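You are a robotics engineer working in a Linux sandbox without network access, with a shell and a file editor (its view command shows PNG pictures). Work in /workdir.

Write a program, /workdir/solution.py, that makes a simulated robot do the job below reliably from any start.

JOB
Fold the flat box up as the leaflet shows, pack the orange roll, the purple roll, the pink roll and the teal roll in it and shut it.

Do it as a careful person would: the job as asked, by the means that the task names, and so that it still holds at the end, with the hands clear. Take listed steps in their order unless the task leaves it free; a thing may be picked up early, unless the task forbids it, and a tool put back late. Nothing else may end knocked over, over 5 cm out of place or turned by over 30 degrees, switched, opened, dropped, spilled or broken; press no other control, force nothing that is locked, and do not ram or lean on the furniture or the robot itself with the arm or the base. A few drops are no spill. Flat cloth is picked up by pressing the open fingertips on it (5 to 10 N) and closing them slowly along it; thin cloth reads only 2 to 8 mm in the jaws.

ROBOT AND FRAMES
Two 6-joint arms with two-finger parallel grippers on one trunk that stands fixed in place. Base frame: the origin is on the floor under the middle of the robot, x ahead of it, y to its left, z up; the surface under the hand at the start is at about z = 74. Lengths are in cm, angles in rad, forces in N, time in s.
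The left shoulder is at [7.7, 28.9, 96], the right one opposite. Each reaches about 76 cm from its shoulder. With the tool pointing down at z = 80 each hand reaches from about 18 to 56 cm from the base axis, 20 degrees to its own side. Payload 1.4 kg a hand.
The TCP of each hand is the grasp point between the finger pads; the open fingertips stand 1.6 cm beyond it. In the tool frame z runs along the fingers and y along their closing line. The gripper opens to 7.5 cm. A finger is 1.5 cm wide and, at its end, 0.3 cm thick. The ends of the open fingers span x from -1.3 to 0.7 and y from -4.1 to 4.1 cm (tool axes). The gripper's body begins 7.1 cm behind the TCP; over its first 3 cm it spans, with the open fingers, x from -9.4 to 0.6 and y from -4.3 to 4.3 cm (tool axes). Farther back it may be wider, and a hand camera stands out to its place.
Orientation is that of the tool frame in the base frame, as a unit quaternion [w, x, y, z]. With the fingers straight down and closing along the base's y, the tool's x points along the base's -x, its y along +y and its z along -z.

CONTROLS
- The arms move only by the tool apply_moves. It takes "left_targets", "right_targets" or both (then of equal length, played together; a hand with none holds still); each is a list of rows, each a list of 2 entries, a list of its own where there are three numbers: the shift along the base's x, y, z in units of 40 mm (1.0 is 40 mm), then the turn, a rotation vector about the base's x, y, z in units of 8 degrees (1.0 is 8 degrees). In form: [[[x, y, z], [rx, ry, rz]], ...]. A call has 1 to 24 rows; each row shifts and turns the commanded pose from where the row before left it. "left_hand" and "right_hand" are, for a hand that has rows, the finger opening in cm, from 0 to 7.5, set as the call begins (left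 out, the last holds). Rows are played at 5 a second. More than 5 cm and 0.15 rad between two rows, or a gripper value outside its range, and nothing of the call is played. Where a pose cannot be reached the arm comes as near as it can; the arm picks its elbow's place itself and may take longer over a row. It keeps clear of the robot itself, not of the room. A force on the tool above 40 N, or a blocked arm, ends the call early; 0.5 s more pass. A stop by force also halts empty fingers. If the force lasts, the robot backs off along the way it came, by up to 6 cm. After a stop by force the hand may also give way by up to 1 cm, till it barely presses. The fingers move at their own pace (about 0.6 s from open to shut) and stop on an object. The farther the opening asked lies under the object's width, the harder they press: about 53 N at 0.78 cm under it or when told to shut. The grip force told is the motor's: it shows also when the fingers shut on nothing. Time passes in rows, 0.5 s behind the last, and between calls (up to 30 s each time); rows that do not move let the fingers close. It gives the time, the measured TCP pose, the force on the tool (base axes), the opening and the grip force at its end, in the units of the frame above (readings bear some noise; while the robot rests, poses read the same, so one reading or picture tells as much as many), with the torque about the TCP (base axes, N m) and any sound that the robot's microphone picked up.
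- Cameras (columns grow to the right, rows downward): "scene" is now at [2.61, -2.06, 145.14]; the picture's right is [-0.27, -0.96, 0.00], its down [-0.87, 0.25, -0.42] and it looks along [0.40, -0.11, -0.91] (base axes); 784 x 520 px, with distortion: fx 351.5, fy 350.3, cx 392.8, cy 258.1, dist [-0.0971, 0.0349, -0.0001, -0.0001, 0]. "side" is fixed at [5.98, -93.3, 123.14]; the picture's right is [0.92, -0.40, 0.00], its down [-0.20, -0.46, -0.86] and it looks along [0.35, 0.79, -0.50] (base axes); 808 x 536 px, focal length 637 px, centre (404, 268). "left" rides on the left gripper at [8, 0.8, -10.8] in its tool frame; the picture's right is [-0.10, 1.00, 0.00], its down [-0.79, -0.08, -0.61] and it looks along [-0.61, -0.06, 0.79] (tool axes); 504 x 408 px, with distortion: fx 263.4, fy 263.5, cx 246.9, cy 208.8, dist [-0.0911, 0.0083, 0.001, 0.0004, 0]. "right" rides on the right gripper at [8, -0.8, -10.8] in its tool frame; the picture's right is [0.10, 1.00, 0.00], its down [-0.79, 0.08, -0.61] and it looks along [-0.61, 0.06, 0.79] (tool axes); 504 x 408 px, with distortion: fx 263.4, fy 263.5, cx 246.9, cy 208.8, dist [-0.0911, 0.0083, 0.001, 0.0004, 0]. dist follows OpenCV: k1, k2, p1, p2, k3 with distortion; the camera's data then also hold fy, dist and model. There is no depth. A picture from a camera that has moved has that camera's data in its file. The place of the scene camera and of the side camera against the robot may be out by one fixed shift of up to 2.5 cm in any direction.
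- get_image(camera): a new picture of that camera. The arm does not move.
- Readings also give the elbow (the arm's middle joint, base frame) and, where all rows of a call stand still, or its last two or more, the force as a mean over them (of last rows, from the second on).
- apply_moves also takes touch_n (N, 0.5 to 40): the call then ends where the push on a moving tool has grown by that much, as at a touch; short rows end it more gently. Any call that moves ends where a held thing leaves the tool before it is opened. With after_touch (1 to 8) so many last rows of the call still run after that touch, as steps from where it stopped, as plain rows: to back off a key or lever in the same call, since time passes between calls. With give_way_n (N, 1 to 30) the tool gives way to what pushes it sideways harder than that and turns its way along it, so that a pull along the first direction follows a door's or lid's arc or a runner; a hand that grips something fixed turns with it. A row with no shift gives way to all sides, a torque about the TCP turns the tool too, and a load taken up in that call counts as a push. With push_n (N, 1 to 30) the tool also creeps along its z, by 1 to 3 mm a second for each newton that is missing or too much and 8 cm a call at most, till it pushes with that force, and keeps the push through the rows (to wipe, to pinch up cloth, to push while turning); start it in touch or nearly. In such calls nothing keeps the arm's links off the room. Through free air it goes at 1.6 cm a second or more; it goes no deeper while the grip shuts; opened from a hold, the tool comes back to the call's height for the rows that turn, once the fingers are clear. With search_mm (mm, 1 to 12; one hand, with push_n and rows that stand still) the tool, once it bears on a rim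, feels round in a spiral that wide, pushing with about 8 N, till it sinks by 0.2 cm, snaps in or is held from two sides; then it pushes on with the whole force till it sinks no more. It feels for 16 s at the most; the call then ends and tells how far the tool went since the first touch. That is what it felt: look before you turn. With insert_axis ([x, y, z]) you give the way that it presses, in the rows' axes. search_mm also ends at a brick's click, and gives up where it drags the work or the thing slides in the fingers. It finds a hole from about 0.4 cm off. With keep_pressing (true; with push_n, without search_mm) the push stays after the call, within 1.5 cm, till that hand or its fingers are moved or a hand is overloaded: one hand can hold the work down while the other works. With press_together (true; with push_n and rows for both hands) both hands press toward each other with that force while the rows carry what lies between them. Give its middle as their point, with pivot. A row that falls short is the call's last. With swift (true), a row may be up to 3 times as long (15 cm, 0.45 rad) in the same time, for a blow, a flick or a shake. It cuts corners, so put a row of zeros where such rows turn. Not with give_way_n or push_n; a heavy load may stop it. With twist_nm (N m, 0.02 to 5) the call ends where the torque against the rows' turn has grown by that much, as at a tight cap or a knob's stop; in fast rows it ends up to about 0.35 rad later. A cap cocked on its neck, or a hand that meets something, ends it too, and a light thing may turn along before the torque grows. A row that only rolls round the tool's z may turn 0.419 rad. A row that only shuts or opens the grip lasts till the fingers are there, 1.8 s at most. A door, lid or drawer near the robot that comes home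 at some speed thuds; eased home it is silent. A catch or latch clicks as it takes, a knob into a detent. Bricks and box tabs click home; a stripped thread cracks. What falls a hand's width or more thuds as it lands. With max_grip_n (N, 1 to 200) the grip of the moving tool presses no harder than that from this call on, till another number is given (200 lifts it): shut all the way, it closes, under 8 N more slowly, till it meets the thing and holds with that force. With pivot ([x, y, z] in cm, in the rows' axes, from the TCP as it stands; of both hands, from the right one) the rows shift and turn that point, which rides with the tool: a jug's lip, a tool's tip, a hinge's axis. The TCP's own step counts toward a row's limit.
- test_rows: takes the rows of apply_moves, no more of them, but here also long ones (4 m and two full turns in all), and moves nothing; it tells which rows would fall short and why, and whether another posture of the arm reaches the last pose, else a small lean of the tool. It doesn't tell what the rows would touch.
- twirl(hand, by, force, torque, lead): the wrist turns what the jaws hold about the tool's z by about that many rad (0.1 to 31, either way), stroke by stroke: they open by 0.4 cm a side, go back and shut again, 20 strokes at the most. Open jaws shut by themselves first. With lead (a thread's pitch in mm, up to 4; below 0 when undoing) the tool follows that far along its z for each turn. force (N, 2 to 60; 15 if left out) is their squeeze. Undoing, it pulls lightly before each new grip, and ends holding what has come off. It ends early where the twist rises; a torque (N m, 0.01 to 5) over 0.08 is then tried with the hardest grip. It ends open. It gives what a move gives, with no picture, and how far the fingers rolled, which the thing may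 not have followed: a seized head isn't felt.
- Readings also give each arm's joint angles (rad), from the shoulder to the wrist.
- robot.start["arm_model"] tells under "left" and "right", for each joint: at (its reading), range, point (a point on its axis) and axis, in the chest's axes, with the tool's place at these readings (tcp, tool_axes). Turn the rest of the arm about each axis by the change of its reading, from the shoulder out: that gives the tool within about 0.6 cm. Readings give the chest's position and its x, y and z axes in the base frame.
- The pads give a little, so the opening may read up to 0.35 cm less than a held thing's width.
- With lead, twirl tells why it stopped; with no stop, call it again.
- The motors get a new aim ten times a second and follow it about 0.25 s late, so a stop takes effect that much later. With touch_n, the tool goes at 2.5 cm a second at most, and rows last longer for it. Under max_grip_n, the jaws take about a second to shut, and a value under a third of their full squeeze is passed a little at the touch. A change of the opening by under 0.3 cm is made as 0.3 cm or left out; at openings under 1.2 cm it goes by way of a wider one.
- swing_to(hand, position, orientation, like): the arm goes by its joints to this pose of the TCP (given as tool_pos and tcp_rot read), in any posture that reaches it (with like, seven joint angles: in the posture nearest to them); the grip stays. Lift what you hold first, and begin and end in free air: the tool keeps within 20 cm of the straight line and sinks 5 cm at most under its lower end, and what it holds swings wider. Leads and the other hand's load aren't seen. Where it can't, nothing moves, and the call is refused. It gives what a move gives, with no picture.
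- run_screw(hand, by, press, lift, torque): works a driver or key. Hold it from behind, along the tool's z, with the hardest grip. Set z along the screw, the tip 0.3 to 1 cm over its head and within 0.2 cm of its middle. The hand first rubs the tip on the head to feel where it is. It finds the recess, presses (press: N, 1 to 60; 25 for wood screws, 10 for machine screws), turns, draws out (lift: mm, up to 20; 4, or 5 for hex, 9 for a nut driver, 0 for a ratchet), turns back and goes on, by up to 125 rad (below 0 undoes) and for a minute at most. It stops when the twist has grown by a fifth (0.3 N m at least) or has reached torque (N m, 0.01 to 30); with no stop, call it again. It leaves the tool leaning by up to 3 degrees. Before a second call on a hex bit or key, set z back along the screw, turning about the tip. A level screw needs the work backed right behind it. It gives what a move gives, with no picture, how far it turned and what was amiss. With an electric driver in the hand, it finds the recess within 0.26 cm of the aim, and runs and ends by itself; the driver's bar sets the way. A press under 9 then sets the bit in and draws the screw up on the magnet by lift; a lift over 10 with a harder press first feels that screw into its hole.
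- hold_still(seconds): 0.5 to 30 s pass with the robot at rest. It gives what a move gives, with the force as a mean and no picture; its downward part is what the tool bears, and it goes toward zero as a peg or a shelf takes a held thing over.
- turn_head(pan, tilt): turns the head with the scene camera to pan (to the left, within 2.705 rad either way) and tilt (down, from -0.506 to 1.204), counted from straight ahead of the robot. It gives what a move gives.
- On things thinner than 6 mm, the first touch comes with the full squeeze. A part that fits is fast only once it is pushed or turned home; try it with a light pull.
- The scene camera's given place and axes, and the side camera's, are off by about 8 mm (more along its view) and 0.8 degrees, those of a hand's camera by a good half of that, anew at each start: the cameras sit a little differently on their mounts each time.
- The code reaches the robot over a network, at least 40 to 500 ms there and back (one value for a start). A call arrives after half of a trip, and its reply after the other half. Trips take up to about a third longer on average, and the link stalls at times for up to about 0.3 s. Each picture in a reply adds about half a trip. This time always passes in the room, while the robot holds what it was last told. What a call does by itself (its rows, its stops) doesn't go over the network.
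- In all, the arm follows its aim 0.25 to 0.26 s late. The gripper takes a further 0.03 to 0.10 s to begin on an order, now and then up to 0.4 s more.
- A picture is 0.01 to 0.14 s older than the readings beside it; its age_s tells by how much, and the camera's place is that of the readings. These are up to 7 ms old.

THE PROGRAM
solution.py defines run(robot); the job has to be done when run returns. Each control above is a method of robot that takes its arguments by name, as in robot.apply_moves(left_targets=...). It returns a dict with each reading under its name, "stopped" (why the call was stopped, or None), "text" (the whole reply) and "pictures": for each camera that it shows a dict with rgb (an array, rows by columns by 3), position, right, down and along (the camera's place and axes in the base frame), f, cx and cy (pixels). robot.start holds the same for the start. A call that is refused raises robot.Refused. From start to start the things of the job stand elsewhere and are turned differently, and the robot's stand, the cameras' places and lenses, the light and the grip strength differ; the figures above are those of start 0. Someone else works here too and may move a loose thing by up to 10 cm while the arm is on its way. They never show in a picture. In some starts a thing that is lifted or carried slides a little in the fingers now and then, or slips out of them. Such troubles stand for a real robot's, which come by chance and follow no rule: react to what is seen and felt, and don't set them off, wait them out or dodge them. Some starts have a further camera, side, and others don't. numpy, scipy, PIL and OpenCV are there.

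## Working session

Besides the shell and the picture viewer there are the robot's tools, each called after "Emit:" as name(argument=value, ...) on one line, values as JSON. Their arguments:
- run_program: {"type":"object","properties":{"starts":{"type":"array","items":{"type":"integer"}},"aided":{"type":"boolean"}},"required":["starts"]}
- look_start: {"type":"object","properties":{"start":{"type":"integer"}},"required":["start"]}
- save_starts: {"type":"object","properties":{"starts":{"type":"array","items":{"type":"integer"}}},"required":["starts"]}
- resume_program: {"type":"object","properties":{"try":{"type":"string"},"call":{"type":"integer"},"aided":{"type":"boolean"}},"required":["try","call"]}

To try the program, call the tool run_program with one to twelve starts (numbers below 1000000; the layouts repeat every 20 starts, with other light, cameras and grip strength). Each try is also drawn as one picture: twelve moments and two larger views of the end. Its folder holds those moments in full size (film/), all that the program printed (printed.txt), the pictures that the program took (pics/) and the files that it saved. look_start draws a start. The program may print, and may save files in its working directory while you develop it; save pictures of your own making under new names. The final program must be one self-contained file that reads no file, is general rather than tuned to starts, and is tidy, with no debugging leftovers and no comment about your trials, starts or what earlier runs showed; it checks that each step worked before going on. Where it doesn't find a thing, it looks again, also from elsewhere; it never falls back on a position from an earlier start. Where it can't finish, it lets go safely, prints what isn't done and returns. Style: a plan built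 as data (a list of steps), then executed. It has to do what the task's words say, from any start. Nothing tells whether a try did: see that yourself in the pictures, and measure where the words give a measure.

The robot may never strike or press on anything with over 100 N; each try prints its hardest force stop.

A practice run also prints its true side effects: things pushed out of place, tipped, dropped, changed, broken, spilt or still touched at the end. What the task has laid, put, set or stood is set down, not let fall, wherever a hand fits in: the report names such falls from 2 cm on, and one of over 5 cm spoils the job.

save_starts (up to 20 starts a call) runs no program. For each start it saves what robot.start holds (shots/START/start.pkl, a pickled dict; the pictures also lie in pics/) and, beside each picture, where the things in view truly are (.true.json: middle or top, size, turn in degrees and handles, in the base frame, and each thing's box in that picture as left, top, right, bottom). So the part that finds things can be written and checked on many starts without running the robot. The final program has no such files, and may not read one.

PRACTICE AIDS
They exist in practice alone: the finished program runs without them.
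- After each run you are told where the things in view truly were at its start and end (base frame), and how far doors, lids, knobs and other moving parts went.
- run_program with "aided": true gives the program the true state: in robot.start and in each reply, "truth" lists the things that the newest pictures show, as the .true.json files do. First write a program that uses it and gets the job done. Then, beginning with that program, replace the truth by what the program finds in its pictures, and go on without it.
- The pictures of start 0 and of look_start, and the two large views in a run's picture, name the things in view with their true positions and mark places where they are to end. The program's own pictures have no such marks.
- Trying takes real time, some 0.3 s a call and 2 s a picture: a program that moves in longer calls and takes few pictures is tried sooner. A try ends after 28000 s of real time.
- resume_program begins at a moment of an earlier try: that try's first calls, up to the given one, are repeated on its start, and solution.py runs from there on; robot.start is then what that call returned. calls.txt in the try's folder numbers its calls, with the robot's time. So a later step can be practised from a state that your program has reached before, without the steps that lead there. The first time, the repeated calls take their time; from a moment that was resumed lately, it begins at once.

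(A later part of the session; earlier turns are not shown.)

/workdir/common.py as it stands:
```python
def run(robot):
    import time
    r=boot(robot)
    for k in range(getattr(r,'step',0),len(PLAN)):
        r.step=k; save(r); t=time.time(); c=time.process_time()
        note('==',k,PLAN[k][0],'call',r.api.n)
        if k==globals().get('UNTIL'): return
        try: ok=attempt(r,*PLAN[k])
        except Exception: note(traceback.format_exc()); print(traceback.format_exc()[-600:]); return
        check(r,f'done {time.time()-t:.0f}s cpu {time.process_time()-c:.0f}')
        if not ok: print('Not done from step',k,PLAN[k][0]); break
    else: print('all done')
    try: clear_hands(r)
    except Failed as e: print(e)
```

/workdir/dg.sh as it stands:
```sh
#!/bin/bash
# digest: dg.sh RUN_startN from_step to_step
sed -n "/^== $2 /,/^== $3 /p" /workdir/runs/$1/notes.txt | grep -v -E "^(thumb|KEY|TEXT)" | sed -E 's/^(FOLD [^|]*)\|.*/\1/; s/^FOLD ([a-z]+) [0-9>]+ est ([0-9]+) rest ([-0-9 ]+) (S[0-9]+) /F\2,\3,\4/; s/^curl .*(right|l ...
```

```bash
cd /workdir && for s in 9 6 12 4 14 2; do echo "--- $s"; ./dg.sh 109_start$s 12 14 | sed -E 's/ B[-0-9,]+//g; s/ cpu [0-9]+//'; done; grep -E "^# look" runs/109_start9/log.txt | tail -5; ls runs/109_start9/fit_* | tail -4
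```

```text
--- 9

== 12 call 879;F5,6,S25;F12,12,S8;F20,29,S10;curl 0 -10 -1 -20.0 55.0 1.2;977 measured 0.5 fwg75/71 d-0.7,1.2,1.2;1008 measured 0.5 fwg89/85 d-0.5,1.1,0.8;1008 done 205s d-0.5,1.1,0.8;
== 13 call 1008;room 0 1 [ 39. -12. 0.];slide;F1,6,S25;F16,17,S20;curl 0 -10 -1 -15.0 45.0 0.9;1100 measured 0.8 nwg68/64 d-0.5,0.9,1.0;FAILED UNSEEN;1128 failed nwg86/88 d0.5,0.9,1.7;FAILED UNSEEN;1160 failed nwg90/88 d0.7,0.8,2.0;1193 measured 0.9 nwg94/62 d-0.8,1.3,1.6;FAILED UNSEEN;1195 failed d-0.8,1.3,1.6;FAILED UNSEEN;1203 failed d-0.7,1.0,1.1;FAILED UNSEEN;1211 failed d-0.7,0.9,1.1;FAILED UNSEEN;1219 failed d-0.7,0.9,1.1;FAILED UNSEEN;1227 failed d-0.7,0.9,1.1;1227 done 572s d-0.7,0.9,1.1;
--- 6

== 12 call 754;F5,7,S25;F20,21,S8;curl -3 0 -1 -20.0 50.0 1.2;821 measured 0.5 fwg73/69 d0.3,0.3,0.2;849 measured 0.5 fwg92/86 d0.9,0.1,-0.1;849 done 179s d0.9,0.1,-0.1;
== 13 call 849;room 0 1 [ 39. -12. 0.];slide;F11,16,S25;F15,30,S8;curl -1.5 10 1 -15.0 50.0 0.8;950 measured 0.7 nwg71/68 d0.7,0.1,0.6;977 measured 0.8 nwg87/59 d0.0,0.4,0.8;1003 measured 0.8 nwg94/61 d0.1,0.3,1.0;1029 measured 0.8 d0.1,0.3,0.2;1055 measured 0.8 d0.0,0.4,0.5;1084 measured 0.8 nwg97/60 d0.0,0.4,0.4;FAILED the near wing does not stay up;1084 failed d0.0,0.4,0.4;1114 measured 0.8 d0.0,0.4,0.8;1140 measured 0.8 d0.1,0.4,0.8;1168 measured 0.8 d0.0,0.3,0.8;1195 measured 0.8 nwg98/63 d0.0,0.3,0.1;1222 measured 0.8 d0.0,0.3,0.4;FAILED UNSEEN;1224 failed d0.0,0.3,0.4;1257 measured 0.8 d0.0,0.3,0.6;FAILED UNSEEN;1259 failed d0.0,0.3,0.6;1292 measured 0.8 d0.0,0.4,1.0;FAILED UNSEEN;1294 failed d0.0,0.4,1.0;1327 measured 0.8 d0.0,0.4,0.9;1354 measured 0.8 d0.0,0.4,0.4;1382 measured 0.8 d0.0,0.3,0.7;FAILED UNSEEN;1384 failed d0.0,0.3,0.7;1417 measured 0.8 d0.1,0.3,1.0;1445 measured 0.8 d0.0,0.4,0.9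;1472 measured 0.8 nwg100/71 d0.0,0.3,0.8;FAILED UNSEEN;1474 failed d0.0,0.3,0.8;1507 measured 0.8 nwg100/62 d0.1,0.4,0.5;1534 measured 0.8 nwg100/71 d0.0,0.4,0.5;1562 measured 0.8 nwg73/69 d0.0,0.5,0.8;1590 measured 0.8 nwg94/61 d0.0,0.4,0.3;1617 measured 0.8 d0.0,0.4,0.8;1644 measured 0.8 nwg97/64 d0.2,0.4,0.7;FAILED the near wing does not stay up;1644 failed d0.2,0.4,0.7;1644 done 1480s d0.2,0.4,0.7;
--- 12

== 12 call 713;F5,7,S25;F7,8,S8;F23,25,S10;curl 3 10 1 -15.0 50.0 1.2;813 measured 0.5 fwg72/68 d0.1,0.1,0.2;843 measured 0.5 fwg88/83 d0.6,0.0,-0.3;843 done 208s d0.6,0.0,-0.3;
== 13 call 843;room 0 1 [ 39. -12. 0.];slide;F14,13,S25;F16,15,S8;curl -3 0 -1 -20.0 45.0 0.9;943 measured 0.8 nwg67/79 d0.5,0.0,0.0;968 measured 0.9 nwg85/83 d-0.1,0.1,-0.2;968 done 247s d-0.1,0.1,-0.2;
== 14 call 968;
--- 4

== 12 call 778;F5,5,S25;F7,5,S8;F19,19,S10;curl 0 0 -1 -20.0 50.0 1.1;865 measured 0.5 fwg74/70 d-0.2,0.0,-0.3;896 measured 0.5 fwg90/85 d0.4,-0.3,-1.0;896 done 214s d0.4,-0.3,-1.0;
== 13 call 896;room 0 1 [ 39. -12. 0.];slide;F0,0,S25;F0,0,S20;F1,0,S20;F1,4,S25;F22,23,S13;curl 0 0 1 -20.0 45.0 1.2;1054 measured 0.8 nwg68/79 d-0.1,-0.2,0.0;FAILED UNSEEN;1056 failed d-0.1,-0.2,0.0;1089 measured 0.9 nwg79/64 d-0.3,-0.1,-0.3;1115 measured 0.9 nwg89/94 d-0.4,-0.2,-0.2;1115 done 407s d-0.4,-0.2,-0.2;
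== 14 call 1115;
--- 14

== 12 call 721;F13,14,S25;F14,15,S8;curl 0 -10 -1 -20.0 50.0 0.8;791 measured 0.5 fwg74/70 d0.1,0.9,0.0;822 measured 0.5 fwg91/86 d0.8,0.5,0.3;822 done 194s d0.8,0.5,0.3;
== 13 call 822;room 0 1 [ 39. -12. 0.];slide;F5,7,S25;F20,19,S8;curl 0 0 -1 -20.0 45.0 1.1;924 measured 0.8 nwg70/79 d0.3,0.5,0.5;952 measured 0.9 nwg85/63 d0.1,0.8,0.6;978 measured 0.9 nwg93/91 d-0.1,0.8,0.6;978 done 322s d-0.1,0.8,0.6;
== 14 call 978;
--- 2

== 12 call 1220;F5,8,S25;F8,10,S8;F17,27,S10;curl 0 -10 -1 -15.0 60.0 0.9;1319 measured 0.5 fwg79/75 d0.8,0.9,1.3;1350 measured 0.5 fwg89/84 d1.5,0.8,0.7;1350 done 204s d1.5,0.8,0.7;
== 13 call 1350;F5,7,S25;F20,24,S8;curl -3 0 1 -10.0 55.0 1.1;1420 measured 1.0 nwg74/71 d0.9,0.9,1.1;1449 measured 0.8 nwg86/83 d1.2,0.7,0.1;1449 done 185s d1.2,0.7,0.1;
== 14 call 1449;
# look right 58/124 0.1,0.2,0.1 0.2,-0.1,-0.3 [21, 14]
# look scene 249/328 -0.1,0.0,-0.1 0.1,-0.1,0.0 [150, 142, 150, 142]
# look right 58/123 0.1,0.2,0.1 0.2,-0.1,-0.3 [22, 14]
# look scene 249/328 0.0,0.0,-0.1 0.1,-0.1,0.0 [151, 143, 151, 143]
# look right 58/122 0.1,0.2,0.1 0.2,-0.1,-0.3 [21, 13]
runs/109_start9/fit_1216.jpg
runs/109_start9/fit_1219.jpg
runs/109_start9/fit_1224.jpg
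runs/109_start9/fit_1227.jpg
```

```bash
cd /workdir && ls && wc -l src/*.py && cat mk.sh && cat e42.py && cat dg.sh show.sh
```

```text
__pycache__
c.sh
cam.py
cc.sh
common.py
devbot.py
dg.sh
dv.py
dw.py
e17.py
e18.py
e19.py
e20.py
e21.py
e22.py
e23.py
e24.py
e25.py
e26.py
e27.py
e28.py
e29.py
e30.py
e31.py
e32.py
e33.py
e33t.py
e34.py
e35.py
e36.py
e37.py
e38.py
e39.py
e40.py
e41.py
e42.py
e43.py
e44.py
e45.py
e46.py
e47.py
e48.py
ed.py
f.sh
flatfit.py
l.sh
lk.py
mk.sh
mock.py
mont.py
old
p.sh
p1.py
pics
runs
shots
show.sh
solution.py
src
start0
t11.py
t12.py
t13.py
t14.py
t15.py
t16.py
t17.py
t18.py
t19.py
t20.py
t21.py
t22.py
t23.py
t24.py
t25.py
t26.py
t27.py
t28.py
t29.py
t30.py
t31.py
t32.py
v
   280 src/a_geom.py
   201 src/b_vision.py
    93 src/b_where.py
   380 src/c_robot.py
    43 src/d_fold.py
   328 src/e_roll.py
   135 src/f_twist.py
   193 src/g_front.py
   104 src/g_pack.py
   221 src/h_lid.py
   136 src/i_slide.py
   262 src/j_plan.py
  2376 total
#!/bin/bash
cd /workdir; cat src/[a-y]_*.py devbot.py common.py $1 > solution.py; python3 -m py_compile solution.py
RESUME=""
#!/bin/bash
# digest: dg.sh RUN_startN from_step to_step
sed -n "/^== $2 /,/^== $3 /p" /workdir/runs/$1/notes.txt | grep -v -E "^(thumb|KEY|TEXT)" | sed -E 's/^(FOLD [^|]*)\|.*/\1/; s/^FOLD ([a-z]+) [0-9>]+ est ([0-9]+) rest ([-0-9 ]+) (S[0-9]+) /F\2,\3,\4/; s/^curl .*(right|left)/curl/; s/^room \[[^]]*\]/room/; s/^slide.*/slide/; s/stopped in row//; s/; the comm.*//; s/ +/ /g; s/^(== [0-9]+) .* call/\1 call/; s/the box is not seen.*/UNSEEN/' | cut -c1-${W:-130} | tr '\n' ';' | sed 's/==/\n==/g'; echo
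#!/bin/bash
awk -v a=$2 -v b=$3 '$1!="#"{p=($1>=a && $1<=b)} p{print}' /workdir/runs/$1*/log.txt | sed -E 's/ T[-0-9,]+//g; s/stopped in row/row/; s/; the commanded.*//' | cut -c1-${W:-150}
```

```bash
cd /workdir && cat src/g_front.py
```

```text
# ---------------------------------------------------------------- rolling the front wall over the ears

FRONT = ["front wall", "wall top", "inner wall"]
WALL_TOP = 4.22

# The outer finger holds the front wall while the inner one comes over it. Each row: the wall's angle, how far up it
# the outer fingertip is, the hand's roll, its opening, and the outward force and the torque that it exerts.
UNDER = vec(17, 3.1, -45, WIDE, 0, 0)
LIFTING = np.array([(47, 3.0, -49, WIDE, -4, 20), (66, 3.0, -54, WIDE, -5, 20), (85, 2.9, -58, WIDE, -5.5, 20),
                    (88, 2.7, -66, 6.6, -4, 14), (89, 2.7, -66, 5.8, -4, 14), (90, 2.7, -66, 5.0, -4, 14), (90, 2.7, -64, 4.3, -4, 14)])
ROLLING = np.array([(90, 2.7, -52, 3.7, -3, 12), (89, 2.7, -38, 3.5, -2, 12), (88, 2.7, -26, 3.4, -1, 12),
                    (88, 2.7, -16, 3.2, 0, 10), (88, 2.2, -5, 3.0, 0, 8)])
CLOSING = np.array([(89, 2.1, 0, opening, -1, 8) for opening in (2.9, 2.5, 2.1, 1.7, 1.35)])
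SHEARING = np.array([(90, 2.1, roll, 1 + roll / 30, -1, 8 + 5 * roll) for roll in (0, 4, 8, 12)])


CLOSED, LIFTED = vec(6, 47, 12), vec(52, 48, 0)     # the three creases as the edge is taken, and with the wall raised


def base_hold(robot, arm, poses, press, ys):
    """Where the other hand can press the base down, out of the way of these poses; None if nowhere."""
    holds = (brace_pose(robot, robot.other(arm), [(x, y) for x in (0, -3, 3)], joints_of(arm, poses), press) for y in ys)
    return next((hold for hold in holds if hold is not None), None)


def front_cuts(robot):
    return [cut for cut in sections(robot, FRONT) if cut.arm.name == "left"]


def curled(roll):
    return vec(9, roll + 71, 10)


def plan_raise(robot):
    rolls = np.arange(10, 31, 5)

    def pose(cut, angles, back=0):
        return cut.pinch(angles, angles.sum() - 90, pinch_depth(cut, -25), back)[0]

    def rate(cut):
        poses = [cut.pinch(cut.rests, -25, pinch_depth(cut, -25), back)[0] for back in (6, 0)] + [pose(cut, LIFTED)]
        rooms = np.minimum.accumulate(cut.room(poses + [pose(cut, curled(roll)) for roll in rolls], 4, 0, NAMES))[3:]
        cut.most = rolls[rooms > 0].max(initial=0)
        return cut.most and (cut.most + 15 - abs(cut.lean) / 3 - abs(cut.along)) / 32

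    rating, cut = best_of(front_cuts(robot), rate)
    poses = [pose(cut, CLOSED, 7), pose(cut, curled(cut.most)), pose(cut, LIFTED), pose(cut, LIFTED, 5)]
    hold = base_hold(robot, cut.arm, poses, 20, (0, -2, -4, -6)) if rating > 0 else None
    return rating * (hold is not None), (cut, hold)


def raise_front(robot):
    """Pinch the inner wall's lifted edge, crease the wall top by it, and then the front wall."""
    cut, hold = planned(robot, plan_raise)
    arm, deep, over = cut.arm, pinch_depth(cut, -25), curled(cut.most)
    note("raise", arm.name, cut.along, cut.lean, cut.flip, cut.most, round(deep, 1))
    brace(robot, robot.other(arm), hold, 20, .15 * robot.box.R[:, 1])
    take_edge(robot, cut, -25, deep, CLOSED, 0)

    def bend(angles, force, twist):
        """How much higher than planned the hand stays."""
        goal = cut.pinch(angles, angles.sum() - 90, deep)[0]
        if arm.margin(arm.joints(*goal)) <= 0:
            return 0
        robot.move(arm, goal, step=.5, swing=5, load=cut.load(goal, cut.corners(angles)[1], force, twist), wait=2)
        return arm.now[0][2] - goal[0][2]

    push = 1.5
    for angles in *np.linspace(CLOSED, over, 6), over:
        push = np.clip(push + 3 * bend(angles, (-5, -push), 20), 1.5, 7)
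    eased = vec(12, 60, 3)
    bend(eased, (0, 3), 5)
    for angles in np.linspace(eased, LIFTED, 4)[1:]:
        bend(angles, 4.8 * heading(angles[0] + 90), 0)
    rests = np.maximum(cut.rests, springs_back_to(np.maximum(over, LIFTED)))
    bend(rests, (0, 0), 0)
    robot.move(arm, grip=4, wait=3)
    robot.move(arm, cut.pinch(rests, rests.sum() - 90, deep, 5)[0], step=1.2)
    robot.box = robot.box.folded(dict(zip(FRONT, rests)))


def on_front(cut, angle, height, roll, opening, *_, back=0):
    """The hand with its outer finger against the front wall."""
    tip = height * heading(angle) + HALF * heading(angle - 90)
    corner = (WIDTH["front wall"] + .2) * heading(angle) + HALF * heading(angle - 90)
    tip = tip + heading(roll) * max(0, (corner - tip) @ heading(roll))
    return cut.pose(tip, roll, opening / 2, back)


def plan_roll(robot):
    def poses(cut):
        return [on_front(cut, *UNDER, back=6)] + [on_front(cut, *stage) for stage in (UNDER, *LIFTING, *ROLLING, *SHEARING[::3])]

    def rate(cut):
        room = cut.room(poses(cut), 5, 8, NAMES).min()
        return (room > 0) * (min(room, 1) + 2 - abs(cut.lean) / 20 - abs(cut.along) / 5) / 1.8

    rating, cut = best_of(front_cuts(robot), rate)
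    hold = base_hold(robot, cut.arm, poses(cut)[::3] + poses(cut)[-1:], 20, (0, -2, -4, -6)) if rating > 0 else None
    return rating * (hold is not None), (cut, hold)


def roll_front(robot):
    """Raise the front wall with one finger, turn the inner wall down with the other and squeeze the tabs home."""
    cut, hold = planned(robot, plan_roll)
    arm = cut.arm
    note("roll", arm.name, cut.along, cut.lean, cut.flip)
    brace(robot, robot.other(arm), hold, 20, .15 * robot.box.R[:, 1])
    robot.travel(arm, on_front(cut, *UNDER, back=6), WIDE)
    robot.look(arm.name)
    cut.aim()
    robot.move(arm, on_front(cut, *UNDER), step=1, wait=1)
    robot.settle(arm, .25)
    robot.box = robot.box.folded({"front wall": 50, "wall top": 50, "inner wall": 40})
    inward = 0

    def go(stage, push=0, **options):
        """Go to a stage with a downward push; how far outward and upward of it the hand stays."""
        trace(stage, round(inward, 1), round(push, 1))
        goal = on_front(cut, *stage)
        load = cut.load(goal, (0, 0), (stage[4] - 1.5 * inward, -push), stage[5] + 5 * inward)
        try:
            robot.move(arm, goal, step=.5, swing=4, load=load, **{"grip": stage[3], "squeeze": 200, "wait": 1, **options})
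        except Stopped:
            pass
        error = arm.now[0] - goal[0] + TIP * (arm.now[1] - goal[1])[:, 2]
        return error @ cut.out, error[2]

    for stage in LIFTING:
        for _ in range(3):
            out = go(stage)[0]
            if stage[0] < 80 or out < .35:
                break
            inward = min(inward + min(out, 1), 2)
        if out > 1.5 and stage[0] > 80:
            raise Failed("the front wall does not rise")
    push = 0
    for stage in ROLLING:
        for _ in range(9 if stage[1] < 2.5 else 2):
            up = go(stage, push)[1]
            if up < .3:
                break
            push = min(push + min(3 * up, 2.5), 22)
    if up > .6:
        raise Failed("the inner wall does not go down")
    push, inward = push / 2 * (up > -1), 0
    for stage in CLOSING:
        for _ in range(3):
            up = go(stage, push)[1]
            push = np.clip(push + np.clip(2 * up, -2, 2), -2, 15)
            if up < .4:
                break
    for stage in SHEARING:
        go(stage, 4, grip=0, squeeze=22, wait=2 if stage[2] else 5)
    robot.move(arm, grip=3, load=arm.load * [1, 1, 1, 0, 0, 0], wait=3)
    robot.move(arm, wait=2)
    robot.rise(arm, 6)
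    let_go(robot)
    robot.box = robot.box.folded(dict.fromkeys(FRONT + ["far side", "near side", "far front ear", "near front ear"], 89))
    return arm


def on_wall_top(box, R):
    return placed(box.at((0, 8.2, WALL_TOP + .1)), R)


def plan_press(robot):
    def rate(option):
        arm, lean, R = option
        room = merit(robot, arm, [lifted(on_wall_top(robot.box, R), by) for by in (0, 5)], other=False, press=15)
        return min(room, 1) * (1.5 - abs(lean) / 40 - .3 * (arm.name == "left"))

    return best_of([(arm, lean, tool(robot.box.R[:, 0], 0, lean, flip))
                    for arm in robot.arms.values() for lean in (0, -15, 15) for flip in (1, -1)], rate)


def press_home(robot):
    """Press on the wall top with both fingertips until the inner wall's tabs are home in their slots."""
    arm, _, R = planned(robot, plan_press)
    robot.make_way(arm, [lifted(on_wall_top(robot.box, R), by) for by in (0, 5)])
    robot.travel(arm, lifted(on_wall_top(robot.box, R), 5), WIDE)
    robot.look(arm.name)
    pose = on_wall_top(robot.box, R)
    robot.move(arm, lifted(pose, 1), wait=1)
    robot.settle(arm, .2)
    pose = lifted(pose, robot.land(arm, pose))
    for force in (5, 10, 15, 20, 24, 28):
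        robot.move(arm, pose, load=wrench(-UP * force, TIP * R[:, 2]), wait=1)
    robot.move(arm, wait=4)
    robot.rise(arm)
    return arm
```

```bash
cd /workdir && cat src/j_plan.py
```

```text
# ---------------------------------------------------------------- the steps

HEAD_POSES = (-.15, 1.08), (-.45, 1.0), (.15, 1.0), (-.15, .85)
# Views of the blank for each hand: a place in box axes, and the hand's heading, roll and lean.
VIEWS = {"right": (((2, 0, 16), 0, 0, 0), ((0, -4, 8), 90, 15, 0), ((-2, -8, 8), -60, -20, 0), ((0, -18, 9), 0, 15, -20)),
         "left": (((0, 6, 14), -50, 0, -15), ((0, 8, 9), 0, -20, 0), ((0, 8, 9), -110, 15, -20))}
EARS = "far front ear", "near front ear", "far back ear", "near back ear"
SPRUNG = {"front wall": 52, "wall top": 54, "inner wall": 63, "far side": 85, "near side": 85}
RAISED = {"back wall": 22, "lid": 1, "flap": 50}
LID_SHAPES = RAISED, {"back wall": 50, "lid": 28, "flap": 50}, {"back wall": 54, "lid": 58, "flap": 50}, {"back wall": 89, "lid": 92, "flap": 86}
# Grips that lift an edge: the squeeze, and how far behind the crease the thumb stands at most. A flat edge meets only
# the fingertip's rim and needs a hard squeeze, under which the thumb soon slips; a raised one sticks to the pad.
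FLAT_GRIPS = (25, 4), (20, .9), (20, 4), (25, .9), (13, 4)
RAISED_GRIPS = (8, 4), (10, 4), (6, 4), (18, 4)
UNTOUCHED = (38.5, -17, -7)     # where the search for a good place begins


def clear_hands(robot):
    """Put back a roll that is held, let go of the box and park both hands."""
    arm, grasp = robot.carrying or (None, None)
    if arm and holds_roll(arm):
        robot.travel(arm, lifted(grasp, OVER_WALLS))
        set_down(robot, arm, grasp)
    robot.carrying = None
    for arm in sorted(robot.arms.values(), key=lambda arm: arm is robot.bracing):
        if arm is robot.bracing:
            let_go(robot)
        elif robot.box and robot.clearance(arm, arm.goal, arm.opening, other=False) < 1.5:
            robot.move(arm, grip=WIDE if arm.opening > 4 else 3.5, squeeze=200, wait=4)
            p, R = arm.pose(arm.goal)
            if arm.margin(arm.joints(p - 4 * R[:, 2], R), 0) > 0:
                robot.move(arm, (p - 4 * R[:, 2], R), step=1)
            robot.rise(arm)
    for name in ("right", "left"):
        robot.park(robot.arms[name])


def see_box(robot, view):
    """Find the box in a scene picture, wherever it has got to; the view, placed against it."""
    known = robot.box
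    shapes = [known.folded(shape) for shape in LID_SHAPES] if known and known.angles["back wall"] > 10 else [known]
    guesses = [box for box in [find_box(view, shape) for shape in shapes] + shapes if box]
    if not guesses:
        raise Failed("the box cannot be seen")
    return robot.look("scene", slid=1.5, guesses=guesses, view=view)


def find_things(robot):
    """With the hands clear, find the box, the leaflet and the rolls; the head turns further if one is not seen."""
    clear_hands(robot)
    robot.rolls = {colour: place for colour, place in robot.rolls.items() if colour in robot.packed}
    for pan, tilt in HEAD_POSES:
        robot.take(robot.api.turn_head(pan=pan, tilt=tilt))
        try:
            view = see_box(robot, robot.view("scene"))
        except Failed as trouble:
            missing = str(trouble)
            continue
        see_packed(robot, view)
        robot.leaflet = robot.leaflet or find_leaflet(view)
        missing = [f"the {colour} roll" for colour in SPOTS if colour not in robot.rolls] + ["the leaflet"] * (not robot.leaflet)
        if not missing:
            return
        missing = " and ".join(missing) + " cannot be seen"
    raise Failed(missing)


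def survey(robot):
    robot.leaflet = None
    find_things(robot)
    robot.tray, robot.found_at = list(robot.rolls.values()), robot.box.place[0]


def calibrate(robot, name):
    """Look at the blank in several postures, which tells how far the arm's readings are off."""
    arm = robot.arms[name]

    def serves(pose):
        return merit(robot, arm, [pose]) > 1 and len(card_edges(arm.lens(pose), robot.box)[0]) > 110

    robot.park(robot.other(arm))
    for spot, angle, roll, lean in VIEWS[name]:
        poses = (placed(robot.box.at(spot + vec(x, y, 0)), tool(turn(UP, angle + swung) @ Y, roll, lean + more))
                 for x in (0, -4, 4) for y in (0, 5, 10) for swung in (0, -25, 25) for more in (0, -15, -30, -45, 15))
        for pose in itertools.islice(filter(serves, poses), 1):
            robot.travel(arm, pose, WIDE)
            robot.look(name, slid=0)
    note("cal", name, np.degrees(arm.offset).round(1))


def panel_needs(robot, name):
    stages = (0, plan_thumb), (18, plan_curl), (75, plan_thumb)
    return [({name: angle}, planner, [name]) for angle, planner in stages if angle > robot.box.angles[name] - 30]


def lift_off(robot, chain):
    """Fold a chain of panels until its edge stays high enough to be pinched; where one grip slips, the next is tried."""
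    flat, raised = itertools.cycle(FLAT_GRIPS[::-1] if len(chain) > 1 else FLAT_GRIPS), itertools.cycle(RAISED_GRIPS)
    for _ in range(12):
        rest = sum(robot.box.angles[name] for name in chain)
        if rest >= PINCHED:
            return
        fold(robot, chain, *next(flat if rest < 2 else raised))
    raise Failed(f"the {chain[-1]} does not come off the table")


def measure(robot, arm, ranges):
    """Measure creases with a hand camera, from where it tells most about the first; ranges gives the span that each may lie in."""
    box, name = robot.box, next(iter(ranges))
    creases = [name] + [other for other in NAMES[1:] if other != name and box.angles[other]]
    known = np.diag(np.r_[1, 1, 1, .05, .05, .05, 20, np.full(len(creases) - 1, 4)] ** -2)
    parent = PANELS[name][0]
    middle = (2 * box.on(parent, (*np.mean(PANELS[parent][3], 0), 0)) + box.crease(name)[0]) / 3

    def sharpness(pose, shape):
        lens = arm.lens(pose)
        J = edge_rates(lens, shape, *card_edges(lens, shape), creases)
        return np.linalg.inv(J.T @ J / 9 + known)[6, 6] ** -.5

    def rate(pose):
        shapes = [box.folded({name: angle}) for angle in (box.angles[name] - 10, box.angles[name] + 5)]
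        return merit(robot, arm, [pose], touching=()) > 1.5 and min(sharpness(pose, shape) for shape in shapes)

    axes = [tool(turn(UP, angle) @ X, 0, lean) for angle in range(0, 360, 30) for lean in (0, 20, 40)]
    rating, pose = best_of([placed(middle - far * R @ arm.camera[1][:, 2], R, arm.camera[0]) for R in axes for far in (23, 29)], rate)
    if not rating:
        raise Failed(f"no view of the {name}")
    robot.travel(arm, pose, WIDE)
    robot.look(arm.name, ranges, slid=1.5)
    check(robot, f"measured {rating:.1f}")


def stand_up(robot, name, wished):
    """Fold a panel until it stays upright by itself; with each push a little less will do."""
    make_room(robot, panel_needs(robot, name), wished)
    for enough in (84, 83, 80, 78, 77, 76):
        lift_off(robot, [name])
        arm = curl(robot, [name]) if robot.box.angles[name] < 48 else flatten(robot, [name], 160)
        measure(robot, arm, {name: (10, 106), **{ear: (-24, 4) for ear in family(name)[1:]}})
        if robot.box.angles[name] >= enough:
            return
    raise Failed(f"the {name} does not stay up")


def turn_ear(robot, name, least):
    make_room(robot, [({}, plan_ear, ear) for ear in EARS if robot.box.angles[ear] < 40], UNTOUCHED, .7)
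    for _ in range(2):
        fold_ear(robot, name)
        if robot.box.angles[name] >= least:
            return
    raise Failed(f"the {name} does not stay in")


def front_needs(robot):
    return [({"wall top": 14, "inner wall": 0}, plan_raise), ({"front wall": 25, "wall top": 45}, plan_roll)]


def lift_front(robot):
    let_go(robot)
    if robot.box.angles["front wall"] < 15:
        if robot.box.angles["wall top"] + robot.box.angles["inner wall"] < PINCHED:
            make_room(robot, [({}, plan_thumb, FRONT[1:])], (38.5, -15, -10))
        lift_off(robot, FRONT[1:])
        make_room(robot, front_needs(robot), (37, -14, -15), .7)
        raise_front(robot)


def lock_front(robot):
    """Roll the inner wall in and press it home; a click tells that the tabs are in."""
    for _ in range(4):
        if robot.box.angles["front wall"] < 80:
            make_room(robot, [({}, plan_roll)], (37, -14, -15), .5)
            arm = roll_front(robot)
            robot.look(arm.name, slid=1, guesses=[robot.box, robot.box.folded(SPRUNG)])
            check(robot, "rolled")
        if robot.box.angles["front wall"] > 80:
            arm = press_home(robot)
            robot.look(arm.name, guesses=[robot.box, robot.box.folded(SPRUNG)])
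            check(robot, "pressed")
            if robot.clicks >= 2 and robot.box.angles["front wall"] > 80:
                return
    if robot.box.angles["front wall"] < 80:
        raise Failed("the tabs do not go into their slots")


def last_needs(robot, angles):
    return [(angles, plan_lid)] + [(angles, plan_carry, colour) for colour in SPOTS if colour not in robot.packed]


def lift_back(robot):
    if robot.box.angles["back wall"] < 10:
        flap = [({}, plan_thumb, ["flap"])] if robot.box.angles["flap"] < PINCHED else []
        make_room(robot, flap + [({"flap": max(17, robot.box.angles["flap"])}, plan_back)] + last_needs(robot, RAISED), (37, -12, 0))
        lift_off(robot, ["flap"])
        arm = raise_back(robot)
        check(robot, "back")
        robot.look(arm.name, {"back wall": (0, 45), "flap": (20, 80)})
    if robot.box.angles["back wall"] < 10:
        raise Failed("the back wall does not stay up")


def pack(robot, *colours):
    for colour in colours:
        for _ in range(3):
            if colour not in robot.packed and colour in robot.rolls:
                carry(robot, colour)
        if np.abs(robot.box.local(robot.rolls.get(colour, (0, 99)))).max() > 5.6:
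            raise Failed(f"the {colour} roll is not seen in the box")
        robot.packed.add(colour)


def is_shut(box):
    return box.angles["back wall"] + box.angles["lid"] > 165


def close(robot):
    """Shut the lid, and see with the hands clear that it stays shut."""
    if not is_shut(robot.box):
        make_room(robot, [({}, plan_lid)], (35, -12, 0), .6)
        shut_lid(robot)
        find_things(robot)
    if not is_shut(robot.box):
        raise Failed("the lid springs open")


PLAN = [
    ("find the blank, the rolls and the leaflet", survey),
    ("measure the right arm", calibrate, "right"),
    ("measure the left arm", calibrate, "left"),
    ("measure again where the things are", survey),
    ("fold the far side up", stand_up, "far side", UNTOUCHED),
    ("fold the near side up", stand_up, "near side", UNTOUCHED),
    ("fold the far back ear in", turn_ear, "far back ear", 78),
    ("fold the far front ear in", turn_ear, "far front ear", 62),
    ("fold the near front ear in", turn_ear, "near front ear", 62),
    ("fold the near back ear in", turn_ear, "near back ear", 78),
    ("fold the front wall up", lift_front),
    ("roll the inner wall in and lock its tabs", lock_front),
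    ("fold the far wing in", stand_up, "far wing", (39, -12, 0)),
    ("fold the near wing in", stand_up, "near wing", (39, -12, 0)),
    ("fold the flap in and the back wall up", lift_back),
    *((f"pack the {colour} roll", pack, colour) for colour in ("orange", "purple", "pink", "teal")),
    ("see that all rolls lie at their places", pack, *SPOTS),
    ("shut the lid", close),
]


def attempt(robot, text, action, *arguments):
    """Do a step; after a mishap, clear the hands, look round and try again. Tells whether it worked."""
    for again in range(7):
        try:
            if again and action is not survey:
                find_things(robot)
            action(robot, *arguments)
            return True
        except (Failed, robot.api.Refused) as trouble:
            print(f"Trying to {text}: {trouble}")
            note("FAILED", trouble)
            check(robot, "failed")
    return False
```

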